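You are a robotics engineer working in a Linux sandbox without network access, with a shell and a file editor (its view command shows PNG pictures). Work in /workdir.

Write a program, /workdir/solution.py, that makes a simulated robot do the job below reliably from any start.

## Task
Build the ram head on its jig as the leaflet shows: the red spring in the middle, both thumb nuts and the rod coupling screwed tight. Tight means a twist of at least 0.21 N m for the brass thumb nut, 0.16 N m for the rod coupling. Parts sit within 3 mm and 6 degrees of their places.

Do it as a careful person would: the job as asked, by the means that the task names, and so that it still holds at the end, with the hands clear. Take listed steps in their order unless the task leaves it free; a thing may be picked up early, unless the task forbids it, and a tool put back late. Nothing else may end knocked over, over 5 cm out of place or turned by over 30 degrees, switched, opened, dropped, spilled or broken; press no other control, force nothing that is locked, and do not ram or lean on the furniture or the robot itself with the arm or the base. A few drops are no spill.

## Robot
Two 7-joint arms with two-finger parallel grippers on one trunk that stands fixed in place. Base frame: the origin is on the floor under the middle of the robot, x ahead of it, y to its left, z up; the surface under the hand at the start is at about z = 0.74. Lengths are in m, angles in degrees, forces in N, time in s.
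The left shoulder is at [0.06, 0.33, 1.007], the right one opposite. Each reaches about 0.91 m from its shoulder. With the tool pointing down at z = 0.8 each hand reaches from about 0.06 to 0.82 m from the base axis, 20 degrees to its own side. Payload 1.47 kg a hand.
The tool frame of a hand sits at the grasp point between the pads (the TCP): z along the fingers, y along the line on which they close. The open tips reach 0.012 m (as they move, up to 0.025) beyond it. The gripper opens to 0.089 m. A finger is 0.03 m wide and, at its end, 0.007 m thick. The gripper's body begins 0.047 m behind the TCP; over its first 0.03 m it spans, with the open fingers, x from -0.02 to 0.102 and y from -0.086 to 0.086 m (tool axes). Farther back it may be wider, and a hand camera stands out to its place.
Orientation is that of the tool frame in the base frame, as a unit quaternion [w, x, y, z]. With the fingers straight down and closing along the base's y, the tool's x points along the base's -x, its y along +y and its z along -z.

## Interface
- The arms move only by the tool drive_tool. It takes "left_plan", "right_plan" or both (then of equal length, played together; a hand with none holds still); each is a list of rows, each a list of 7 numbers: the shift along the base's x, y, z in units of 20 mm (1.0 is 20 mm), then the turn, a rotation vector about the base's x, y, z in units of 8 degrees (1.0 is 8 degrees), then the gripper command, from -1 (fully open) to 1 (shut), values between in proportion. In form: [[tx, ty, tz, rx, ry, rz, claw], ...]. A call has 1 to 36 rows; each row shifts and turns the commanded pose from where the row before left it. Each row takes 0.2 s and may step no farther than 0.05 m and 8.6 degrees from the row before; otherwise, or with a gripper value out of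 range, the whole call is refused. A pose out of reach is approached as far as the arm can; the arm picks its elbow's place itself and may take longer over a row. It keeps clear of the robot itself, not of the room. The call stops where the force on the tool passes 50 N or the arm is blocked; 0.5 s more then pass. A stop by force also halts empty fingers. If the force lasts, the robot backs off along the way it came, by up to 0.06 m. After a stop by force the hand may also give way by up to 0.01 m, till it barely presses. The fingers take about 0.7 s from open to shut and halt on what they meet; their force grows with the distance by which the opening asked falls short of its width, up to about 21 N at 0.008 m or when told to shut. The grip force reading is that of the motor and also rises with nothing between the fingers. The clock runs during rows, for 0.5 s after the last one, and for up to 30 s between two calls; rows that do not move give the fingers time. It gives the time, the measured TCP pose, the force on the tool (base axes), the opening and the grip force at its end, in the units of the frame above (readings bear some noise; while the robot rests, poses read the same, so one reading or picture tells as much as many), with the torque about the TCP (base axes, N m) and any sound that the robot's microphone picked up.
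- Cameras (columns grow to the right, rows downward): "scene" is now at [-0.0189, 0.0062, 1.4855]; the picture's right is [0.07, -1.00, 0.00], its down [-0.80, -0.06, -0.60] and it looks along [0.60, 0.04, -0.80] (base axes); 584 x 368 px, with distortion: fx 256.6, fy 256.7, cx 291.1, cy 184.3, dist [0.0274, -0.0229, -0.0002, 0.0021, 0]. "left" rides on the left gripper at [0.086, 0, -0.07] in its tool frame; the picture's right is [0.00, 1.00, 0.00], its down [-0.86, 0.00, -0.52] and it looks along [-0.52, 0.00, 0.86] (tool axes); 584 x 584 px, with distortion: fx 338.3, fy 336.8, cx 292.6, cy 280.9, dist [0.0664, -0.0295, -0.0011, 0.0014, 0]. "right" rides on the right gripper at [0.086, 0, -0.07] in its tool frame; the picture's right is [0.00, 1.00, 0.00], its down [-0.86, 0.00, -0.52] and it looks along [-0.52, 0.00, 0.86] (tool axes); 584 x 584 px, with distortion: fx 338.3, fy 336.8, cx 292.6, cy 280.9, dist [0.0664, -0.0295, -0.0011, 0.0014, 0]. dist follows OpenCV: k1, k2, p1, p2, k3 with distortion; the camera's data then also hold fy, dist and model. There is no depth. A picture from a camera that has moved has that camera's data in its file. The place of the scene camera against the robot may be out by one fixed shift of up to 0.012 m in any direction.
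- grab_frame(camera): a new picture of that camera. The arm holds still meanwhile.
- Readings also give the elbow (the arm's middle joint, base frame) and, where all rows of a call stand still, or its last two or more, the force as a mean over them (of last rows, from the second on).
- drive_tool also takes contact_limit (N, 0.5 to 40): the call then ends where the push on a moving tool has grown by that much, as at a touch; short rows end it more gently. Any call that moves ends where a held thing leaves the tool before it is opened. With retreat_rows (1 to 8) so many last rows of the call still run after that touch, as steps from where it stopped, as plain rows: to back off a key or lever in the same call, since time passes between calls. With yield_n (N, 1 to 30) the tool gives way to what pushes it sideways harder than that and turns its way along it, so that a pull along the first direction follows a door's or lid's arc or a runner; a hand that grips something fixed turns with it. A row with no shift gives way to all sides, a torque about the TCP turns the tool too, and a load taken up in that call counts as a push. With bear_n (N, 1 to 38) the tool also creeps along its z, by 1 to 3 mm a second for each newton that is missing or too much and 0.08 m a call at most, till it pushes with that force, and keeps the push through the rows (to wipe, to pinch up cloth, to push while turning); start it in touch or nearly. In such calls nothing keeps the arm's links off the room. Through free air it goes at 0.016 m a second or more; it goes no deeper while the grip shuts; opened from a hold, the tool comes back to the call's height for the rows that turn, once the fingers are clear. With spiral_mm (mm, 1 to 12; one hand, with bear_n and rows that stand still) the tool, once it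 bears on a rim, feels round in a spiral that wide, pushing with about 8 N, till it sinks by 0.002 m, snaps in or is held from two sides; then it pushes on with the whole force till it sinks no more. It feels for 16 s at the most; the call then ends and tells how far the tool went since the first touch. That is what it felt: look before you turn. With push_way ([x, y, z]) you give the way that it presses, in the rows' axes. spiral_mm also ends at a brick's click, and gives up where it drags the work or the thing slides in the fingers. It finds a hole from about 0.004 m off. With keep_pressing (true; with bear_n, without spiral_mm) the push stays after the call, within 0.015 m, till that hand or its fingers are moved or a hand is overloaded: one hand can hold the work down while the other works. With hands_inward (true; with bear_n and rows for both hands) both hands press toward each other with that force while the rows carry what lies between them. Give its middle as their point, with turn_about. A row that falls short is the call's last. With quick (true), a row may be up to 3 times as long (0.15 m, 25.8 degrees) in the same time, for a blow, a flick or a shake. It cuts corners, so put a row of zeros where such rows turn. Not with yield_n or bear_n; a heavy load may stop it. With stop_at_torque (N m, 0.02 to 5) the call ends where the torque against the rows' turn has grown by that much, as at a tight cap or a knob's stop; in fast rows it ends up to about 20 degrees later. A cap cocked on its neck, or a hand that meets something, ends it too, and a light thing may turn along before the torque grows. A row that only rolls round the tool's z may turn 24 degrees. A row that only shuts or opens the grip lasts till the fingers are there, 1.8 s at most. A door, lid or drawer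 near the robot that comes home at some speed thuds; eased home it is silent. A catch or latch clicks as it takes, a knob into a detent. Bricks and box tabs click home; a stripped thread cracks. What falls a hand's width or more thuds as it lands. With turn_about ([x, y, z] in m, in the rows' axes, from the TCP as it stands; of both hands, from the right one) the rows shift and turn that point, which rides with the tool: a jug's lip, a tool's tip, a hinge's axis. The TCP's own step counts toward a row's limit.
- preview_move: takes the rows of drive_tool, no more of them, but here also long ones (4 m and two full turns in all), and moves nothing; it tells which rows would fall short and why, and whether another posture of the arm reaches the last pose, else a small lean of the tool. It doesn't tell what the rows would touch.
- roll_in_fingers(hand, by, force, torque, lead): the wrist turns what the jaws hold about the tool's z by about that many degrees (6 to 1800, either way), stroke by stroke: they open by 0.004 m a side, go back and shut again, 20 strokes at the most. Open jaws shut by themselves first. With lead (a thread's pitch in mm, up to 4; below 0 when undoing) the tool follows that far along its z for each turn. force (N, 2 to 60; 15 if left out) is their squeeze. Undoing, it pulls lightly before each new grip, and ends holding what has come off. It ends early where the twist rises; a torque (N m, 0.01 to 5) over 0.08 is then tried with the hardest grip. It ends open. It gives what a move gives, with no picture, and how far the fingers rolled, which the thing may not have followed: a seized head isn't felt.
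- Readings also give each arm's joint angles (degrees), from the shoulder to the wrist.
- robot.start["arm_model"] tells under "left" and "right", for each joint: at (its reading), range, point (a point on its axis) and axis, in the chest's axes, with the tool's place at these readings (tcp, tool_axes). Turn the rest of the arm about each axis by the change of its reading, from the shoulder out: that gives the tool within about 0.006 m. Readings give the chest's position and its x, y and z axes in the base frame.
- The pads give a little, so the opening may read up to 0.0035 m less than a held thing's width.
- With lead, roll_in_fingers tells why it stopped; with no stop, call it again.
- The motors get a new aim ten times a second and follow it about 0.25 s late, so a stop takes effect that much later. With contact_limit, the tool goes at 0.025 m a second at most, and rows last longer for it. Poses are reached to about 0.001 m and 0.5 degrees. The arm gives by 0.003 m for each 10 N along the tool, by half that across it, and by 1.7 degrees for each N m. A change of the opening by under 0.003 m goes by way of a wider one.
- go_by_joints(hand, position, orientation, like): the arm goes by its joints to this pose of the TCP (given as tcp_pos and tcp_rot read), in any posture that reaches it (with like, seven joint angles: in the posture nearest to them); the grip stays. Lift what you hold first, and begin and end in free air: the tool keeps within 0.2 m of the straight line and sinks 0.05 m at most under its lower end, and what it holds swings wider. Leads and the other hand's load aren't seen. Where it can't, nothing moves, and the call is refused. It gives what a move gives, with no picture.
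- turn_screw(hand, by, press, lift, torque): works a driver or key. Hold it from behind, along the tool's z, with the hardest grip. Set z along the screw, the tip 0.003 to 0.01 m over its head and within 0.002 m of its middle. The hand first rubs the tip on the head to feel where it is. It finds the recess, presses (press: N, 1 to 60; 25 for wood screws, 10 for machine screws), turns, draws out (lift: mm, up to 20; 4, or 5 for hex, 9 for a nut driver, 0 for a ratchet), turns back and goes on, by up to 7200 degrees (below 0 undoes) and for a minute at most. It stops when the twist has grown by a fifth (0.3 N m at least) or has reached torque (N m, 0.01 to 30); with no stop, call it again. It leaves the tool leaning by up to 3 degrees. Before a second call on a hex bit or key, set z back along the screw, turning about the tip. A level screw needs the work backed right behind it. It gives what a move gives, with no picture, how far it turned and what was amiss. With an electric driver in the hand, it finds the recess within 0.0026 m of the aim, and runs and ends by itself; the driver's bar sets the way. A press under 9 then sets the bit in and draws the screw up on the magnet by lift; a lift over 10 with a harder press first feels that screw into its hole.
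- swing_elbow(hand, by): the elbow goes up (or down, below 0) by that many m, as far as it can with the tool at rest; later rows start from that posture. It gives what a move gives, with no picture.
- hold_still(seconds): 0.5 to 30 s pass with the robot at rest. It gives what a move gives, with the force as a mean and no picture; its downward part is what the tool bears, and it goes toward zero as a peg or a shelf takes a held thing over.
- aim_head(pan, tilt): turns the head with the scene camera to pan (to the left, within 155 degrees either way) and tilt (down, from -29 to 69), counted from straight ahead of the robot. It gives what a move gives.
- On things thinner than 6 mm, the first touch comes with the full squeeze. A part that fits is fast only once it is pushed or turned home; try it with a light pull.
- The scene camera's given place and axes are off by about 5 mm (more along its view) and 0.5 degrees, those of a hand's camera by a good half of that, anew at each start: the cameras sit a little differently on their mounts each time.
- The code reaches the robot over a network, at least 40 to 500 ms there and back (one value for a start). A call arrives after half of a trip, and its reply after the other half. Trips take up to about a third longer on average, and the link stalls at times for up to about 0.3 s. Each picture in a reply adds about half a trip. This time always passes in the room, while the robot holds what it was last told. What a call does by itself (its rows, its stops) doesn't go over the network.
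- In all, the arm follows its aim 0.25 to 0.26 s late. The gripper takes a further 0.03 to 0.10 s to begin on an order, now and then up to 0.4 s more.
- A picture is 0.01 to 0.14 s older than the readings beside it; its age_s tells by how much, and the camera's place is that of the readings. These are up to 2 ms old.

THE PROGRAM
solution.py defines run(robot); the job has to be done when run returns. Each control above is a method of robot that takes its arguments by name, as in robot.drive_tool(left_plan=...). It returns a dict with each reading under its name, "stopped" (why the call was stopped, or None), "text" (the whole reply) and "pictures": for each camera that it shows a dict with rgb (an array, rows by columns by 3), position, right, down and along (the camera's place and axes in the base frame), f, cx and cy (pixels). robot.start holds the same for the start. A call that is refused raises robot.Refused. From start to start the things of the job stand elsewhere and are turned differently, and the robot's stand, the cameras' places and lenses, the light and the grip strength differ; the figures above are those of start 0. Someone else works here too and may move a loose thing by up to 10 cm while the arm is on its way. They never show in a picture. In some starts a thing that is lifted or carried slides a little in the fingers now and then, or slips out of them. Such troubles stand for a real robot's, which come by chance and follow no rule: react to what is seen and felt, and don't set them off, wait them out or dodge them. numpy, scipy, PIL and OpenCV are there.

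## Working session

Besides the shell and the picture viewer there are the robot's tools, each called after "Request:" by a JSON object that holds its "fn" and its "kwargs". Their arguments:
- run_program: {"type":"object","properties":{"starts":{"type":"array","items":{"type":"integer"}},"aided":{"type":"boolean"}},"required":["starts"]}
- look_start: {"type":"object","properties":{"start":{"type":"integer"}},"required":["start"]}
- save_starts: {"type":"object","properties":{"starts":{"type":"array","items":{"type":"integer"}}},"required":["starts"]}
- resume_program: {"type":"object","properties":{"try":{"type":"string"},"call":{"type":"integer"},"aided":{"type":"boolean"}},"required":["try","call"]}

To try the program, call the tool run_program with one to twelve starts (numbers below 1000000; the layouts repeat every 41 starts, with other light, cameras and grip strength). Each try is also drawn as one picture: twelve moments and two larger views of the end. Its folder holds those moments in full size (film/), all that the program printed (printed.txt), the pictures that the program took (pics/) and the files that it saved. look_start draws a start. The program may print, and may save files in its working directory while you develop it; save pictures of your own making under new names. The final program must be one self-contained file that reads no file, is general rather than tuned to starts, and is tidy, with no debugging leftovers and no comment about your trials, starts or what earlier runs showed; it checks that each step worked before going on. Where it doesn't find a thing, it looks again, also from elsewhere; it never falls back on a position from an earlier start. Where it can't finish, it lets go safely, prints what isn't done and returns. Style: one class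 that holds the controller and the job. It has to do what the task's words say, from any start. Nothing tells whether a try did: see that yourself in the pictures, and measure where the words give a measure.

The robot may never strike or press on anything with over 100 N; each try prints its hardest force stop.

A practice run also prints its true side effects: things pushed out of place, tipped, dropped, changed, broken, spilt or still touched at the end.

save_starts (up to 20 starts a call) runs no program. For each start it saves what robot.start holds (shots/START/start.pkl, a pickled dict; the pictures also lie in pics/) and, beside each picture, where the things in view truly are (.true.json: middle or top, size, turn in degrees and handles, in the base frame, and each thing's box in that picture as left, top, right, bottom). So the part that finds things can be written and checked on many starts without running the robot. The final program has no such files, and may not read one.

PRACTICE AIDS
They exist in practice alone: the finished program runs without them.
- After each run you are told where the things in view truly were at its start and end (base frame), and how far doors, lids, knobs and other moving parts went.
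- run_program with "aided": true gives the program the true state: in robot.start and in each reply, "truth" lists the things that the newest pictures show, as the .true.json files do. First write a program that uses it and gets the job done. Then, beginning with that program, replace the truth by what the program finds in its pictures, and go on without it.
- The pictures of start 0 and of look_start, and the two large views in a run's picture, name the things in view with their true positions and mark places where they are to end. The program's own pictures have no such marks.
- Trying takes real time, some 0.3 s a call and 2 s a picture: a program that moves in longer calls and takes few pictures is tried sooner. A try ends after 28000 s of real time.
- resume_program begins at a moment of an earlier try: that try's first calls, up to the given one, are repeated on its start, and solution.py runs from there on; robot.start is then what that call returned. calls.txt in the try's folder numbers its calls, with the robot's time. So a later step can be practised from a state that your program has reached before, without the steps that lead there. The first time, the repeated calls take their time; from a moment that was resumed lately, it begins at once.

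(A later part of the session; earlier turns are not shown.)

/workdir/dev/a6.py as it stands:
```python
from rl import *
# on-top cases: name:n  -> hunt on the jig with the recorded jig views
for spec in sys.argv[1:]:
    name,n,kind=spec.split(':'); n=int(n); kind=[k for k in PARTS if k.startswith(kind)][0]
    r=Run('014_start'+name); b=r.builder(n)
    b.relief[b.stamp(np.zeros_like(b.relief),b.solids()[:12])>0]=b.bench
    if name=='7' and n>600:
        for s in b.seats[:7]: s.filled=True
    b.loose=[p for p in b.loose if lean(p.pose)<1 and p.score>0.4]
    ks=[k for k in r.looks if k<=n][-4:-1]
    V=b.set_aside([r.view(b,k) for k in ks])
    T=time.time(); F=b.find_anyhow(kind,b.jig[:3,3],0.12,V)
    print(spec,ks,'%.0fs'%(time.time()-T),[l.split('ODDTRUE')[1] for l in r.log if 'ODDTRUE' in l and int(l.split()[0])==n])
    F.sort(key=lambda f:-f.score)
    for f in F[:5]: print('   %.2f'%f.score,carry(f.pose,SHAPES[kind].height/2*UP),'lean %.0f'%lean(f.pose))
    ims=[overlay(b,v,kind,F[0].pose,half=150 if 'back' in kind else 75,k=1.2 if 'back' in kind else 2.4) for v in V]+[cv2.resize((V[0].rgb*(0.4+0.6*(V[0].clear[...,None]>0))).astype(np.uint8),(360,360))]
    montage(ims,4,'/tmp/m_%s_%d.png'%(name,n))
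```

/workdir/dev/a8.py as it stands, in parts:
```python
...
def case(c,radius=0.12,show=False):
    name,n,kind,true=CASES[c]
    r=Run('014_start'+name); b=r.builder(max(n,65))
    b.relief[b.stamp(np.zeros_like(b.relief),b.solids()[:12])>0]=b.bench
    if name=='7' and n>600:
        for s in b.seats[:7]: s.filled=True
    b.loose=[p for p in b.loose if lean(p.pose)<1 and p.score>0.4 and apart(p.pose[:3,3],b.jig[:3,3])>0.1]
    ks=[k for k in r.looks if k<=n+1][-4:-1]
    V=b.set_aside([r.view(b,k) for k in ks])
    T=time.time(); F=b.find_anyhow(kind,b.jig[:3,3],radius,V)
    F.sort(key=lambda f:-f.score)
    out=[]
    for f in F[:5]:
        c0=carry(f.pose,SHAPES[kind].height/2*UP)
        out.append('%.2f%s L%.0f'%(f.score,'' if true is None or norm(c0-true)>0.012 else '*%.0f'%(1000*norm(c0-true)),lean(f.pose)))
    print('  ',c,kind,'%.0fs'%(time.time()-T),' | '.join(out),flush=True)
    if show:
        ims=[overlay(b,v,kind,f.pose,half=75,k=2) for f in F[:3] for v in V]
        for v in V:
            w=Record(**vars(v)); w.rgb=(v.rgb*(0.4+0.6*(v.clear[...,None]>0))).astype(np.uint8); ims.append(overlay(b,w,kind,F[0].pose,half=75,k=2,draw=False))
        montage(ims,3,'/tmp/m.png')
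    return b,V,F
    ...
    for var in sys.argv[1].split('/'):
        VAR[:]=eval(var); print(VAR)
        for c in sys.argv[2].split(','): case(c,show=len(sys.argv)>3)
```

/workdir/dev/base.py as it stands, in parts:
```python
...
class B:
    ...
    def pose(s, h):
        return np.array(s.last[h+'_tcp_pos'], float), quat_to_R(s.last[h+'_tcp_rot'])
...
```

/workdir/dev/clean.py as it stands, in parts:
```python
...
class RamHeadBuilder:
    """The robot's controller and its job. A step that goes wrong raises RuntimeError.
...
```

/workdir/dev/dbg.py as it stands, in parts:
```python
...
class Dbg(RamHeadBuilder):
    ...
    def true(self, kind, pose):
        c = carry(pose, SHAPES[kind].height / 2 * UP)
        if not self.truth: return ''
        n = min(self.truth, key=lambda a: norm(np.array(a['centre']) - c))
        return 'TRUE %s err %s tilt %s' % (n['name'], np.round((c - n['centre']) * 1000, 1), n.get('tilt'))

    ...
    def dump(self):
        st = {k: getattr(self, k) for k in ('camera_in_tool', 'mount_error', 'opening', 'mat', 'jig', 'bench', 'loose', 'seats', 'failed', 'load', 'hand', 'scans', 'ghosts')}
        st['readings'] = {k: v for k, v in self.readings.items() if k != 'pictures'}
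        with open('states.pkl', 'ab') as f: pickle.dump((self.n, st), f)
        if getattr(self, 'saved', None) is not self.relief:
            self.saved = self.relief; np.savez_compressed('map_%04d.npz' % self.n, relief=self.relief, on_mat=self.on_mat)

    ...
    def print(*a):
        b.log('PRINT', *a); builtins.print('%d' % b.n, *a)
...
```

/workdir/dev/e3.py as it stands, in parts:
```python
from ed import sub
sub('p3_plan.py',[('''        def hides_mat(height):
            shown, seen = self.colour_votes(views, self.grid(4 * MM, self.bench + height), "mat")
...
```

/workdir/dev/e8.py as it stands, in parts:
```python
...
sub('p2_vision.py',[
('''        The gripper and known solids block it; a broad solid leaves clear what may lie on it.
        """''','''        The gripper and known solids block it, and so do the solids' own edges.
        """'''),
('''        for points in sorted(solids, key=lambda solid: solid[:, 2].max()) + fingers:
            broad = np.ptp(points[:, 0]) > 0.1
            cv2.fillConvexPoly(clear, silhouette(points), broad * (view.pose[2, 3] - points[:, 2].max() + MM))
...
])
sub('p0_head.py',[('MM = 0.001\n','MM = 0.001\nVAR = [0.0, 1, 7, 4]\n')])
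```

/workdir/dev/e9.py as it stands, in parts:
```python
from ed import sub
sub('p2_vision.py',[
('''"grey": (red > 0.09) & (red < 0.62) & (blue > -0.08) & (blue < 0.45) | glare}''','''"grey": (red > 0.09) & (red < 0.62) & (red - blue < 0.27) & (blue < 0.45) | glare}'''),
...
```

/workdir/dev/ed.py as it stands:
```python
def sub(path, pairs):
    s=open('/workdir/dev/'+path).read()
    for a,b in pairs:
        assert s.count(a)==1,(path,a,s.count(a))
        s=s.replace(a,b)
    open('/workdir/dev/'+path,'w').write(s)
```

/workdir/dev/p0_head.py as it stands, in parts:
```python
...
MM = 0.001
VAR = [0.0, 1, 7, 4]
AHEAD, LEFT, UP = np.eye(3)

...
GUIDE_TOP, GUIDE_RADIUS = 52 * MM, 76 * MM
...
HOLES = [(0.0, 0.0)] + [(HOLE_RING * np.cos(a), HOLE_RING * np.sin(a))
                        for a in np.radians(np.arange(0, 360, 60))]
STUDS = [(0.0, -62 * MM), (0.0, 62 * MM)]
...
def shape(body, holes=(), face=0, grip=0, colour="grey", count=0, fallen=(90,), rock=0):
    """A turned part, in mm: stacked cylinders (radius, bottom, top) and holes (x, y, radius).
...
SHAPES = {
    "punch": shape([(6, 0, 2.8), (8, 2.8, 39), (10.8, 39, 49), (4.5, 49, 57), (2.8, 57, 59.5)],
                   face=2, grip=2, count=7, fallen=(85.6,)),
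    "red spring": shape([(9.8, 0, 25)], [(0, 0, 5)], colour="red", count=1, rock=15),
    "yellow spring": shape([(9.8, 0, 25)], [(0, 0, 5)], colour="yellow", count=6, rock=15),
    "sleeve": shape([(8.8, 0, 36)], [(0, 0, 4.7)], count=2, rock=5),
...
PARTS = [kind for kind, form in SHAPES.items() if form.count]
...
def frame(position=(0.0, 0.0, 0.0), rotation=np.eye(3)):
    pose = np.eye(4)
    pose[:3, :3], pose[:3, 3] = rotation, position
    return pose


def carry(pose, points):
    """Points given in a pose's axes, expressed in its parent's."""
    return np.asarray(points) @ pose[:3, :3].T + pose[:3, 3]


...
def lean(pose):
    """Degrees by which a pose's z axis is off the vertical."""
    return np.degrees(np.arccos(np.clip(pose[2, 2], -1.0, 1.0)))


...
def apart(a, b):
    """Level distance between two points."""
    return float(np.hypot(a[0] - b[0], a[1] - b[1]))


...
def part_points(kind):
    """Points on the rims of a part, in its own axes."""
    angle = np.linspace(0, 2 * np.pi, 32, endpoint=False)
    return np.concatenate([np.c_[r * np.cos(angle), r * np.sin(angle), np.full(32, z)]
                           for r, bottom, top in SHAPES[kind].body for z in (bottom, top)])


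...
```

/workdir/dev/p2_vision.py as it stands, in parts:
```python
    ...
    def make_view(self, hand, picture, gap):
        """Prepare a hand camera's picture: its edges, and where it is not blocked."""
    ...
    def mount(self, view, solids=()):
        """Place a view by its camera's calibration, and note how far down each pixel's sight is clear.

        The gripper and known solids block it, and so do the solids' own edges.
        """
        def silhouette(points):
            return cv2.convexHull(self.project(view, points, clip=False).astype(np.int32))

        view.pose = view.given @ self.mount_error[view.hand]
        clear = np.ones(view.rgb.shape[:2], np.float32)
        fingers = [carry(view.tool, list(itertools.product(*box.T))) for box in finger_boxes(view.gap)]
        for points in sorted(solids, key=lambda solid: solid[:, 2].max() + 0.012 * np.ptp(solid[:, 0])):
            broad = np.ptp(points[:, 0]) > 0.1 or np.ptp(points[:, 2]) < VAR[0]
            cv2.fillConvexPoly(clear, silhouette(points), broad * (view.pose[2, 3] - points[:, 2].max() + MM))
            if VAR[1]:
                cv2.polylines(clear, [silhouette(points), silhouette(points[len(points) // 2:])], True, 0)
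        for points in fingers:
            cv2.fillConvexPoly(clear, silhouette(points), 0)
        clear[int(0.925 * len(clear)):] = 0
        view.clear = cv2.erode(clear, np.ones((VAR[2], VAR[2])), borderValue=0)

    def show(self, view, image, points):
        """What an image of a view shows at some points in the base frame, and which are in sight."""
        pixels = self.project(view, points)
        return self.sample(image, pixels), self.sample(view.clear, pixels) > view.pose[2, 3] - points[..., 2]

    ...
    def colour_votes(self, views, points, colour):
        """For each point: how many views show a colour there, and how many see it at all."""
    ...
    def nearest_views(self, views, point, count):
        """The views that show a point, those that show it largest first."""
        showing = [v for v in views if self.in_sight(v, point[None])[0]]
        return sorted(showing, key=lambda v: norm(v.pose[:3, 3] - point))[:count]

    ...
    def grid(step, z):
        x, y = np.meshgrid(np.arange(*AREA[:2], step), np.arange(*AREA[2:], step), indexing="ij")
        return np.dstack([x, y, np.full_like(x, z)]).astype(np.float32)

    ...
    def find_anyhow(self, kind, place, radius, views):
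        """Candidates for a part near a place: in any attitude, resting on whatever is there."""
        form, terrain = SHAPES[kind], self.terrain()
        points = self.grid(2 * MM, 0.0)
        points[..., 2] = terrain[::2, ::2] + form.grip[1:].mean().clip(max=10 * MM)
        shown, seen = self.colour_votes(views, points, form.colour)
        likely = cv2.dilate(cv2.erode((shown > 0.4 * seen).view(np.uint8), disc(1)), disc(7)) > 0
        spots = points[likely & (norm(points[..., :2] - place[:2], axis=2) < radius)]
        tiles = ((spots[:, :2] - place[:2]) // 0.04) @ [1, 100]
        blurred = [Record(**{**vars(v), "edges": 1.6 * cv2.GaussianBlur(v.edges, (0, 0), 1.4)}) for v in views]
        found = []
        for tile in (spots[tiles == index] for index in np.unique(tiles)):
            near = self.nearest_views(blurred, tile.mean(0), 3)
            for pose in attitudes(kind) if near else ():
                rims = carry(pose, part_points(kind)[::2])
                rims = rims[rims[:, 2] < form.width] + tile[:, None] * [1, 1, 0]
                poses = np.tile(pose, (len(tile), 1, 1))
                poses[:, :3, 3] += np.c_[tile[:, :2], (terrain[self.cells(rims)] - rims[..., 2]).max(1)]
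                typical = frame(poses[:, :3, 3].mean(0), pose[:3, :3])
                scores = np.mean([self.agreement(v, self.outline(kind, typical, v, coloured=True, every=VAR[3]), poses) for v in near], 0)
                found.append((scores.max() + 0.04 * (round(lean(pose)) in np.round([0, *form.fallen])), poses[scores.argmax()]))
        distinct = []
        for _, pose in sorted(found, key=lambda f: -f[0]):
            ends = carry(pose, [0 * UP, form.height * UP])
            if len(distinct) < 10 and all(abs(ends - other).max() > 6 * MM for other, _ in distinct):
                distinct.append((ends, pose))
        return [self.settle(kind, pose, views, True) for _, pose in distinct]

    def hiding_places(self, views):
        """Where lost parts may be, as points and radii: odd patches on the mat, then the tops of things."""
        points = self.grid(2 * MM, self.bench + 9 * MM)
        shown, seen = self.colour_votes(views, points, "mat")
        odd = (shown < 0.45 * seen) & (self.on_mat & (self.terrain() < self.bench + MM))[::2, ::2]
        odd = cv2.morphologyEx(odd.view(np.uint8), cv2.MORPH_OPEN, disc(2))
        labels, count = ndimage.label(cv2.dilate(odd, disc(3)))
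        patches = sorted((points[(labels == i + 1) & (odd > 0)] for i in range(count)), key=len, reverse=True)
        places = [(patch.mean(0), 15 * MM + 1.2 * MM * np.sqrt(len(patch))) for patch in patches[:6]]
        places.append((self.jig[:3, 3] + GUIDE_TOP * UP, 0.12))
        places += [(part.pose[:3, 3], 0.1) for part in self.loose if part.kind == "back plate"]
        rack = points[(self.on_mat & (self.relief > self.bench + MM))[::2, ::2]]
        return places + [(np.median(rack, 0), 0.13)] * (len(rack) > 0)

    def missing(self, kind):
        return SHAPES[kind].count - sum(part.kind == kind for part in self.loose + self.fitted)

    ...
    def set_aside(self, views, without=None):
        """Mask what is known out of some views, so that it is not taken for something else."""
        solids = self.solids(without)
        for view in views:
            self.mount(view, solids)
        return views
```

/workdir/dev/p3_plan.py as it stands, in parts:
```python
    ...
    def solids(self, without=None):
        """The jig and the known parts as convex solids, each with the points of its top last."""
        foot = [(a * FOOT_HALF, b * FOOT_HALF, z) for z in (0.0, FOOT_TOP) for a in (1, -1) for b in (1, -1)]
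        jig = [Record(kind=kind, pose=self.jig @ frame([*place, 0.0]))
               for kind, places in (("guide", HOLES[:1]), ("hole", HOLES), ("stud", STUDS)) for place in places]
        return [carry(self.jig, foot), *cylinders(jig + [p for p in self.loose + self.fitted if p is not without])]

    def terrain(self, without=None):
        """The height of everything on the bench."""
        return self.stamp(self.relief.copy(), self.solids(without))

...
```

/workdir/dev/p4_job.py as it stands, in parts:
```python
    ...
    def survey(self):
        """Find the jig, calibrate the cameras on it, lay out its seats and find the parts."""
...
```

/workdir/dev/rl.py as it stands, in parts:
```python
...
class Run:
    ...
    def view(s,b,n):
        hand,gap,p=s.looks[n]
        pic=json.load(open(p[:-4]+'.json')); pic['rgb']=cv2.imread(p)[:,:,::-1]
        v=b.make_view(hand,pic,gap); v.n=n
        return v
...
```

```bash
cd /workdir/dev; cat > e10.py <<'EOF'
from ed import sub
sub('p2_vision.py',[
('''        The gripper and known solids block it, and so do the solids' own edges.
        """''','''        The gripper and known solids block it; a broad solid leaves clear what may lie on it.
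        """
        def broad(points):
            return np.ptp(points[:, 0]) > 0.1
'''),
('''        for points in sorted(solids, key=lambda solid: solid[:, 2].max() + 0.012 * np.ptp(solid[:, 0])):
            broad = np.ptp(points[:, 0]) > 0.1 or np.ptp(points[:, 2]) < VAR[0]
            cv2.fillConvexPoly(clear, silhouette(points), broad * (view.pose[2, 3] - points[:, 2].max() + MM))
            if VAR[1]:
                cv2.polylines(clear, [silhouette(points), silhouette(points[len(points) // 2:])], True, 0)
        for points in fingers:
            cv2.fillConvexPoly(clear, silhouette(points), 0)
        clear[int(0.925 * len(clear)):] = 0
        view.clear = cv2.erode(clear, np.ones((VAR[2], VAR[2])), borderValue=0)
''','''        for points in sorted(solids, key=lambda solid: solid[:, 2].max() + 2 * MM * broad(solid)):
            cv2.fillConvexPoly(clear, silhouette(points), broad(points) * (view.pose[2, 3] - points[:, 2].max() + MM))
            cv2.polylines(clear, [silhouette(points), silhouette(points[len(points) // 2:])], True, 0)
        for points in fingers:
            cv2.fillConvexPoly(clear, silhouette(points), 0)
        clear[int(0.925 * len(clear)):] = 0
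        view.clear = cv2.erode(clear, np.ones((5, 5)), borderValue=0)
'''),
('every=VAR[3]','every=4'),
('''        places.append((self.jig[:3, 3] + GUIDE_TOP * UP, 0.12))
''','''        top = max([self.bench + GUIDE_TOP] + [seat.pose[2, 3] for seat in self.fitted])
        places.append((np.r_[self.jig[:2, 3], top + 10 * MM], 0.12))
'''),
])
sub('p0_head.py',[('VAR = [0.0, 1, 7, 4]\n','')])
sub('p3_plan.py',[('''        jig = [Record(kind=kind, pose=self.jig @ frame([*place, 0.0]))
               for kind, places in (("guide", HOLES[:1]), ("hole", HOLES), ("stud", STUDS)) for place in places]
''','''        jig = [Record(kind="guide", pose=self.jig)]
        jig += [Record(kind="stud", pose=self.jig @ frame([x, y, 0.0])) for x, y in STUDS]
''')])
EOF
python3 e10.py; sed -i 's/solids()\[:12\]/solids()[:4]/' a8.py a6.py; sed -i 's/VAR\[:\]=eval(var); print(VAR)/pass/' a8.py
cat > tv.py <<'EOF'
"""survey replay: tv.py 006:<start> or 014:<start>"""
from rl import *
import os
def truth(s): return json.load(open('/workdir/shots/%d/pics/000_scene.true.json'%s))['things']
def errs(t,s):
    th=truth(s); E=[]
    for f in t.loose:
        p=carry(f.pose,SHAPES[f.kind].height/2*UP); n=min(th,key=lambda a:apart(a['centre'],p))
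        if apart(n['centre'],p)<0.015: E.append((p-n['centre'])*1000)
    E=np.array(E); print('   err mean',E.mean(0).round(2),'rms',np.sqrt((E**2).mean(0)).round(2),'max',abs(E).max(0).round(1),len(E))
def mapimg(t):
    h=t.terrain()-t.bench
    im=cv2.applyColorMap((np.sqrt(np.clip(h/0.28,0,1))*255).astype(np.uint8),cv2.COLORMAP_TURBO)[:,:,::-1].copy()
    im[~t.on_mat]//=2
    return cv2.resize(im[::-1,::-1],None,fx=0.5,fy=0.5,interpolation=cv2.INTER_AREA)
def load(spec):
    run,s=spec.split(':'); s=int(s)
    t=RamHeadBuilder(Record(start=pickle.load(open('/workdir/shots/%d/start.pkl'%s,'rb'))))
    if run=='006':
        V=[t.make_view(f.split('_')[-1][:-4],pickle.load(open(f,'rb'))['pic'],0.089) for f in sorted(glob.glob('/workdir/runs/006_start%d/pic_*.pkl'%s))]
        V=V[:6]+V[10:16]+V[6:10]+V[16:]
    else:
        r=Run('%s_start%d'%(run,s)); V=[r.view(t,k) for k in sorted(r.looks)[:20]]
    return t,V,s
if __name__=='__main__':
  for spec in sys.argv[1:]:
    t,V,s=load(spec); T=time.time()
    t.scan=lambda: V[:12]
    it=iter(V[12:]); asked=[]
    def vo(hand,point,*way):
        try: return next(it)
        except StopIteration:
            asked.append(point.round(3).tolist()); return t.nearest_views([v for v in V if (t.mount(v) or 1)],point,4)[(len(asked)-1)%3]
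    t.view_of=vo; t.inspect=lambda seats: False
    def acc(c,least,f=t.accept):
        f(c,least)
        rej=[(x.kind[:6],round(float(x.score),2),round(lean(x.pose)),carry(x.pose,0.01*UP)[:2].round(3).tolist()) for x in sorted(c,key=lambda c:-c.score) if not any(x is p for p in t.loose) and not any(apart(x.pose[:3,3],p.pose[:3,3])<0.008 and p.kind==x.kind for p in t.loose)][:5]
        if rej: print('   rej',least,rej)
    t.accept=acc
    t.survey(); print(spec,t.jig[:3,3],'%.0f s'%(time.time()-T),'asked',asked[::3]); errs(t,s)
    print('   missing',{k:t.missing(k) for k in PARTS if t.missing(k)})
    print('   accepted',{k[:6]:[(round(float(p.score),2),)+((round(lean(p.pose)),) if lean(p.pose)>1 else ())+((round(float(carry(p.pose,part_points(k))[:,2].min()-t.bench)*1000,1),) if abs(carry(p.pose,part_points(k))[:,2].min()-t.bench)>1e-4 else ()) for p in t.loose if p.kind==k] for k in PARTS},flush=True)
    cv2.imwrite('/tmp/map%d.png'%s,mapimg(t)[:,:,::-1])
    del t.accept,t.scan,t.view_of,t.inspect,t.robot
    pickle.dump(t.__dict__,open('/tmp/state%d.pkl'%s,'wb'))
EOF
(timeout 570 python3 tv.py 014:1 014:5 006:2 > /tmp/o1 2>&1 &  timeout 570 python3 tv.py 014:7 014:18 006:15 > /tmp/o2 2>&1; wait); cat /tmp/o1 /tmp/o2
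```

```text
   rej 0.6 [('punch', 0.12, 0, [0.232, -0.453]), ('punch', 0.11, 0, [0.232, -0.474]), ('punch', 0.1, 0, [0.924, 0.024]), ('punch', 0.06, 0, [0.927, 0.034])]
   rej 0.6 [('yellow', 0.49, 0, [0.597, -0.234]), ('yellow', 0.4, 0, [0.663, -0.209])]
   rej 0.6 [('back p', 0.25, 0, [0.937, 0.428]), ('back p', 0.2, 0, [0.923, 0.411])]
   rej 0.6 [('thumb ', 0.71, 0, [0.575, -0.351]), ('thumb ', 0.6, 0, [0.584, -0.425]), ('thumb ', 0.57, 0, [0.449, -0.214]), ('yellow', 0.49, 0, [0.597, -0.234]), ('sleeve', 0.41, 0, [0.334, 0.139])]
014:1 [ 0.6099 -0.0799  0.7408] 94 s asked []
   err mean [ 0.07 -0.13  0.89] rms [0.47 0.39 0.96] max [1.  1.  1.3] 16
   missing {}
   accepted {'punch': [(0.85,), (0.84,), (0.79,), (0.79,), (0.76,), (0.74,), (0.71,)], 'red sp': [(1.23,)], 'yellow': [(1.23,), (1.23,), (1.22,), (1.21,), (1.19,), (1.17,)], 'sleeve': [(0.92,), (0.91,)], 'back p': [(1.12,)], 'thumb ': [(1.11,), (1.11,)], 'coupli': [(0.85,)]}
   rej 0.6 [('punch', 0.17, 0, [0.842, -0.704]), ('punch', 0.17, 0, [0.825, -0.684]), ('punch', 0.09, 0, [0.26, 0.454]), ('punch', 0.08, 0, [0.904, 0.202])]
   rej 0.6 [('yellow', 0.49, 0, [0.785, -0.004])]
   rej 0.6 [('back p', 0.41, 0, [0.992, 0.571])]
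   rej 0.6 [('thumb ', 0.7, 0, [0.543, -0.199]), ('thumb ', 0.64, 0, [0.563, -0.049]), ('thumb ', 0.62, 0, [0.611, -0.125]), ('yellow', 0.48, 0, [0.786, -0.005]), ('sleeve', 0.35, 0, [0.801, -0.193])]
014:5 [0.6596 0.0699 0.7411] 65 s asked []
   err mean [-0.17  0.33  1.21] rms [0.52 0.9  1.3 ] max [1.  1.7 1.6] 16
   missing {}
   accepted {'punch': [(0.92,), (0.84,), (0.82,), (0.81,), (0.79,), (0.72, 3.1), (0.68,)], 'red sp': [(1.23,)], 'yellow': [(1.21,), (1.21,), (1.2,), (1.19,), (1.19,), (1.18,)], 'sleeve': [(0.93,), (0.92,)], 'back p': [(1.11,)], 'thumb ': [(1.12,), (1.09,)], 'coupli': [(0.81,)]}
   rej 0.6 [('punch', 0.17, 0, [0.908, -0.624]), ('punch', 0.14, 0, [0.957, -0.026]), ('punch', 0.1, 0, [0.268, 0.456]), ('punch', 0.06, 0, [0.958, 0.239]), ('punch', 0.05, 0, [0.268, 0.407])]
   rej 0.6 [('yellow', 0.4, 0, [0.737, -0.202])]
   rej 0.6 [('back p', 0.26, 0, [0.959, -0.625]), ('back p', 0.17, 0, [0.957, -0.656]), ('back p', 0.17, 0, [0.967, -0.635]), ('back p', 0.13, 0, [0.95, -0.648])]
   rej 0.6 [('thumb ', 0.71, 0, [0.635, -0.276]), ('thumb ', 0.61, 0, [0.621, -0.147]), ('thumb ', 0.57, 0, [0.714, -0.131]), ('thumb ', 0.56, 0, [0.699, -0.075]), ('coupli', 0.54, 0, [0.574, 0.03])]
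   rej 0.6 [('punch', 0.37, 54, [0.653, 0.197]), ('punch', 0.34, 54, [0.653, 0.185]), ('punch', 0.3, 86, [0.656, 0.171]), ('punch', 0.29, 54, [0.655, 0.174]), ('punch', 0.26, 54, [0.654, 0.186])]
   rej 0.45 [('punch', 0.37, 54, [0.653, 0.197]), ('punch', 0.34, 54, [0.653, 0.185]), ('punch', 0.3, 86, [0.656, 0.171]), ('punch', 0.29, 54, [0.655, 0.174]), ('punch', 0.26, 54, [0.654, 0.186])]
006:2 [0.7101 0.0704 0.7396] 82 s asked [[0.652999997138977, 0.1940000057220459, 0.7490000128746033]]
   err mean [-0.04  0.01 -0.18] rms [0.53 1.08 0.37] max [1.  1.8 0.6] 16
   missing {}
   accepted {'punch': [(1.03,), (0.88,), (0.88,), (0.84,), (0.79,), (0.67, 4.6), (0.68, 86)], 'red sp': [(1.23,)], 'yellow': [(1.21,), (1.21,), (1.2,), (1.2,), (1.2,), (1.2,)], 'sleeve': [(0.92,), (0.9,)], 'back p': [(1.05,)], 'thumb ': [(1.12,), (1.1,)], 'coupli': [(0.8,)]}
   rej 0.6 [('punch', 0.16, 0, [0.283, 0.098]), ('punch', 0.12, 0, [0.262, 0.453]), ('punch', 0.09, 0, [0.973, -0.356]), ('punch', 0.08, 0, [0.937, -0.009])]
   rej 0.6 [('yellow', 0.46, 0, [0.855, -0.17])]
   rej 0.6 [('back p', 0.18, 0, [0.981, -0.026]), ('back p', 0.16, 0, [0.974, -0.311]), ('back p', 0.13, 0, [0.985, -0.049])]
   rej 0.6 [('thumb ', 0.7, 0, [0.589, -0.112]), ('thumb ', 0.6, 0, [0.681, -0.361]), ('thumb ', 0.59, 0, [0.73, -0.464]), ('thumb ', 0.58, 0, [0.572, -0.291]), ('yellow', 0.46, 0, [0.855, -0.17])]
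014:7 [ 0.7098 -0.0794  0.7408] 98 s asked []
   err mean [0.22 0.52 0.89] rms [0.39 0.68 0.96] max [0.7 1.2 1.3] 16
   missing {}
   accepted {'punch': [(0.98,), (0.86,), (0.84,), (0.84,), (0.79,), (0.78,), (0.73,)], 'red sp': [(1.23,)], 'yellow': [(1.22,), (1.21,), (1.19,), (1.18,), (1.18,), (1.18,)], 'sleeve': [(0.9,), (0.87,)], 'back p': [(1.09,)], 'thumb ': [(1.08,), (1.04,)], 'coupli': [(0.86,)]}
   rej 0.6 [('punch', 0.57, 0, [0.673, 0.279]), ('punch', 0.52, 0, [0.568, 0.319]), ('punch', 0.11, 0, [0.938, 0.003]), ('punch', 0.11, 0, [0.856, 0.001]), ('punch', 0.1, 0, [0.974, 0.006])]
   rej 0.6 [('back p', 0.26, 0, [0.936, 0.377]), ('back p', 0.2, 0, [0.923, 0.362]), ('back p', 0.13, 0, [0.957, -0.567])]
   rej 0.6 [('thumb ', 0.72, 0, [0.66, -0.389]), ('thumb ', 0.62, 0, [0.488, -0.279]), ('thumb ', 0.61, 0, [0.551, -0.305]), ('thumb ', 0.58, 0, [0.519, -0.504]), ('coupli', 0.33, 0, [0.738, -0.287])]
   rej 0.6 [('punch', 0.15, 18, [0.921, 0.298]), ('punch', 0.15, 18, [0.897, 0.31]), ('punch', 0.14, 36, [0.979, 0.304]), ('punch', 0.13, 36, [0.89, 0.316]), ('punch', 0.13, 0, [0.93, 0.295])]
   rej 0.6 [('punch', 0.56, 86, [0.506, -0.095]), ('punch', 0.48, 54, [0.505, -0.093]), ('punch', 0.47, 54, [0.505, -0.093]), ('punch', 0.46, 72, [0.504, -0.093]), ('punch', 0.41, 36, [0.496, -0.093])]
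   rej 0.6 [('punch', 0.56, 86, [0.506, -0.095]), ('punch', 0.48, 54, [0.505, -0.093]), ('punch', 0.47, 54, [0.505, -0.093]), ('punch', 0.46, 72, [0.504, -0.093]), ('punch', 0.41, 36, [0.496, -0.093])]
   rej 0.6 [('punch', 0.56, 86, [0.506, -0.095]), ('punch', 0.48, 54, [0.505, -0.093]), ('punch', 0.47, 54, [0.505, -0.093]), ('punch', 0.46, 72, [0.504, -0.093]), ('punch', 0.41, 36, [0.496, -0.093])]
   rej 0.6 [('punch', 0.56, 86, [0.506, -0.095]), ('punch', 0.48, 54, [0.505, -0.093]), ('punch', 0.47, 54, [0.505, -0.093]), ('punch', 0.46, 72, [0.504, -0.093]), ('punch', 0.41, 36, [0.496, -0.093])]
   rej 0.6 [('punch', 0.56, 86, [0.506, -0.095]), ('punch', 0.48, 54, [0.505, -0.093]), ('punch', 0.47, 54, [0.505, -0.093]), ('punch', 0.46, 72, [0.504, -0.093]), ('punch', 0.41, 36, [0.496, -0.093])]
   rej 0.45 [('punch', 0.41, 36, [0.496, -0.093]), ('punch', 0.38, 18, [0.488, -0.096]), ('punch', 0.38, 0, [0.474, -0.101]), ('punch', 0.34, 18, [0.48, -0.096]), ('punch', 0.31, 30, [0.679, -0.063])]
014:18 [ 0.6104 -0.1295  0.7403] 282 s asked [[0.9300000071525574, 0.2980000078678131, 0.7490000128746033], [0.48899999260902405, -0.09700000286102295, 0.7490000128746033], [0.9470000267028809, -0.38199999928474426, 0.7490000128746033], [0.61, -0.13, 0.802], [0.715, 0.087, 0.74], [0.5400000214576721, 0.12399999797344208, 0.7490000128746033]]
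   err mean [0.46 0.13 0.44] rms [0.99 0.65 0.56] max [1.5 1.4 0.8] 16
   missing {}
   accepted {'punch': [(0.89,), (0.87,), (0.83,), (0.81,), (0.78,), (0.76,), (0.56, 86)], 'red sp': [(1.19,)], 'yellow': [(1.21,), (1.2,), (1.2,), (1.2,), (1.18,), (1.18,)], 'sleeve': [(0.92,), (0.91,)], 'back p': [(1.04,)], 'thumb ': [(1.11,), (1.06,)], 'coupli': [(0.77,)]}
   rej 0.6 [('punch', 0.16, 0, [0.859, -0.174]), ('punch', 0.13, 0, [0.928, -0.71]), ('punch', 0.11, 0, [0.937, 0.002]), ('punch', 0.08, 0, [0.851, 0.033]), ('punch', 0.07, 0, [0.969, -0.123])]
   rej 0.6 [('back p', 0.2, 0, [0.924, 0.414]), ('back p', 0.19, 0, [0.956, -0.505]), ('back p', 0.0, 0, [0.959, -0.523])]
   rej 0.6 [('thumb ', 0.64, 0, [0.502, -0.123]), ('thumb ', 0.58, 0, [0.49, -0.286]), ('thumb ', 0.58, 0, [0.492, -0.349]), ('thumb ', 0.55, 0, [0.556, -0.29]), ('coupli', 0.36, 0, [0.661, -0.433])]
   rej 0.6 [('punch', 0.18, 54, [0.986, 0.362]), ('punch', 0.17, 36, [0.975, 0.358]), ('punch', 0.16, 54, [0.98, 0.354]), ('punch', 0.16, 0, [0.939, 0.349]), ('punch', 0.15, 36, [0.924, 0.354])]
   rej 0.6 [('punch', 0.36, 76, [0.52, 0.028]), ('punch', 0.29, 72, [0.519, 0.028]), ('punch', 0.22, 86, [0.52, 0.019]), ('punch', 0.18, 54, [0.986, 0.362]), ('punch', 0.17, 36, [0.975, 0.358])]
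   rej 0.45 [('punch', 0.36, 76, [0.52, 0.028]), ('punch', 0.29, 72, [0.519, 0.028]), ('punch', 0.22, 86, [0.52, 0.019]), ('punch', 0.18, 54, [0.986, 0.362]), ('punch', 0.17, 36, [0.975, 0.358])]
006:15 [ 0.6102 -0.0801  0.7398] 91 s asked [[0.9290000200271606, 0.3540000021457672, 0.7490000128746033], [0.5180000066757202, 0.0430000014603138, 0.7490000128746033]]
   err mean [ 0.21 -0.   -0.08] rms [0.41 0.7  0.35] max [1.1 1.5 0.5] 16
   missing {}
   accepted {'punch': [(0.87,), (0.85,), (0.83,), (0.77,), (0.74,), (0.73,), (0.63, 86)], 'red sp': [(1.23,)], 'yellow': [(1.2,), (1.19,), (1.19,), (1.18,), (1.18,), (1.15,)], 'sleeve': [(0.87,), (0.86,)], 'back p': [(1.05,)], 'thumb ': [(1.06,), (1.06,)], 'coupli': [(0.89,)]}
```

```bash
cd /workdir/dev; cat > a12.py <<'EOF'
from tv import *
ims=[]
for spec in sys.argv[1:]:
    t,V,s=load(spec); t.__dict__.update(pickle.load(open('/tmp/state%d.pkl'%s,'rb')))
    t.loose=[p for p in t.loose if lean(p.pose)<5]
    t.set_aside(V); P=t.hiding_places(V); print(spec,[(p.round(2).tolist(),round(float(r),3)) for p,r in P])
    pts=t.grid(2*MM,t.bench+9*MM); shown,seen=t.colour_votes(V,pts,'mat')
    im=mapimg(t)[::-1,::-1].copy(); odd=(shown<0.45*seen)&(t.on_mat&(t.terrain()<t.bench+MM))[::2,::2]
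    im[odd]=255
    ims.append(im[::-1,::-1])
    rgb=np.zeros(pts.shape); w=np.zeros(pts.shape[:2])
    for v in V[:12]:
        t.mount(v); c,vis=t.show(v,v.rgb,pts); rgb+=c*vis[...,None]; w+=vis
    ims.append((rgb/np.maximum(w,1)[...,None]).astype(np.uint8)[::-1,::-1])
cv2.imwrite('/tmp/m.png',np.vstack([np.hstack(ims[i:i+2]) for i in range(0,len(ims),2)])[:,:,::-1])
EOF
python3 a12.py 014:18 006:15 014:5
```

```text
014:18 [([0.9300000071525574, 0.30000001192092896, 0.75], 0.033), ([0.49000000953674316, -0.10000000149011612, 0.75], 0.032), ([0.949999988079071, -0.3799999952316284, 0.75], 0.027), ([0.61, -0.13, 0.8], 0.12), ([0.72, 0.09, 0.74], 0.1), ([0.5400000214576721, 0.11999999731779099, 0.75], 0.13)]
006:15 [([0.9300000071525574, 0.3499999940395355, 0.75], 0.034), ([0.5199999809265137, 0.03999999910593033, 0.75], 0.034), ([0.8199999928474426, -0.699999988079071, 0.75], 0.023), ([0.61, -0.08, 0.8], 0.12), ([0.7, 0.14, 0.74], 0.1), ([0.5400000214576721, 0.18000000715255737, 0.75], 0.13)]
014:5 [([0.949999988079071, -0.36000001430511475, 0.75], 0.04), ([0.6299999952316284, 0.2199999988079071, 0.75], 0.021), ([0.66, 0.07, 0.8], 0.12), ([0.75, 0.24, 0.74], 0.1), ([0.5899999737739563, 0.33000001311302185, 0.75], 0.13)]
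```

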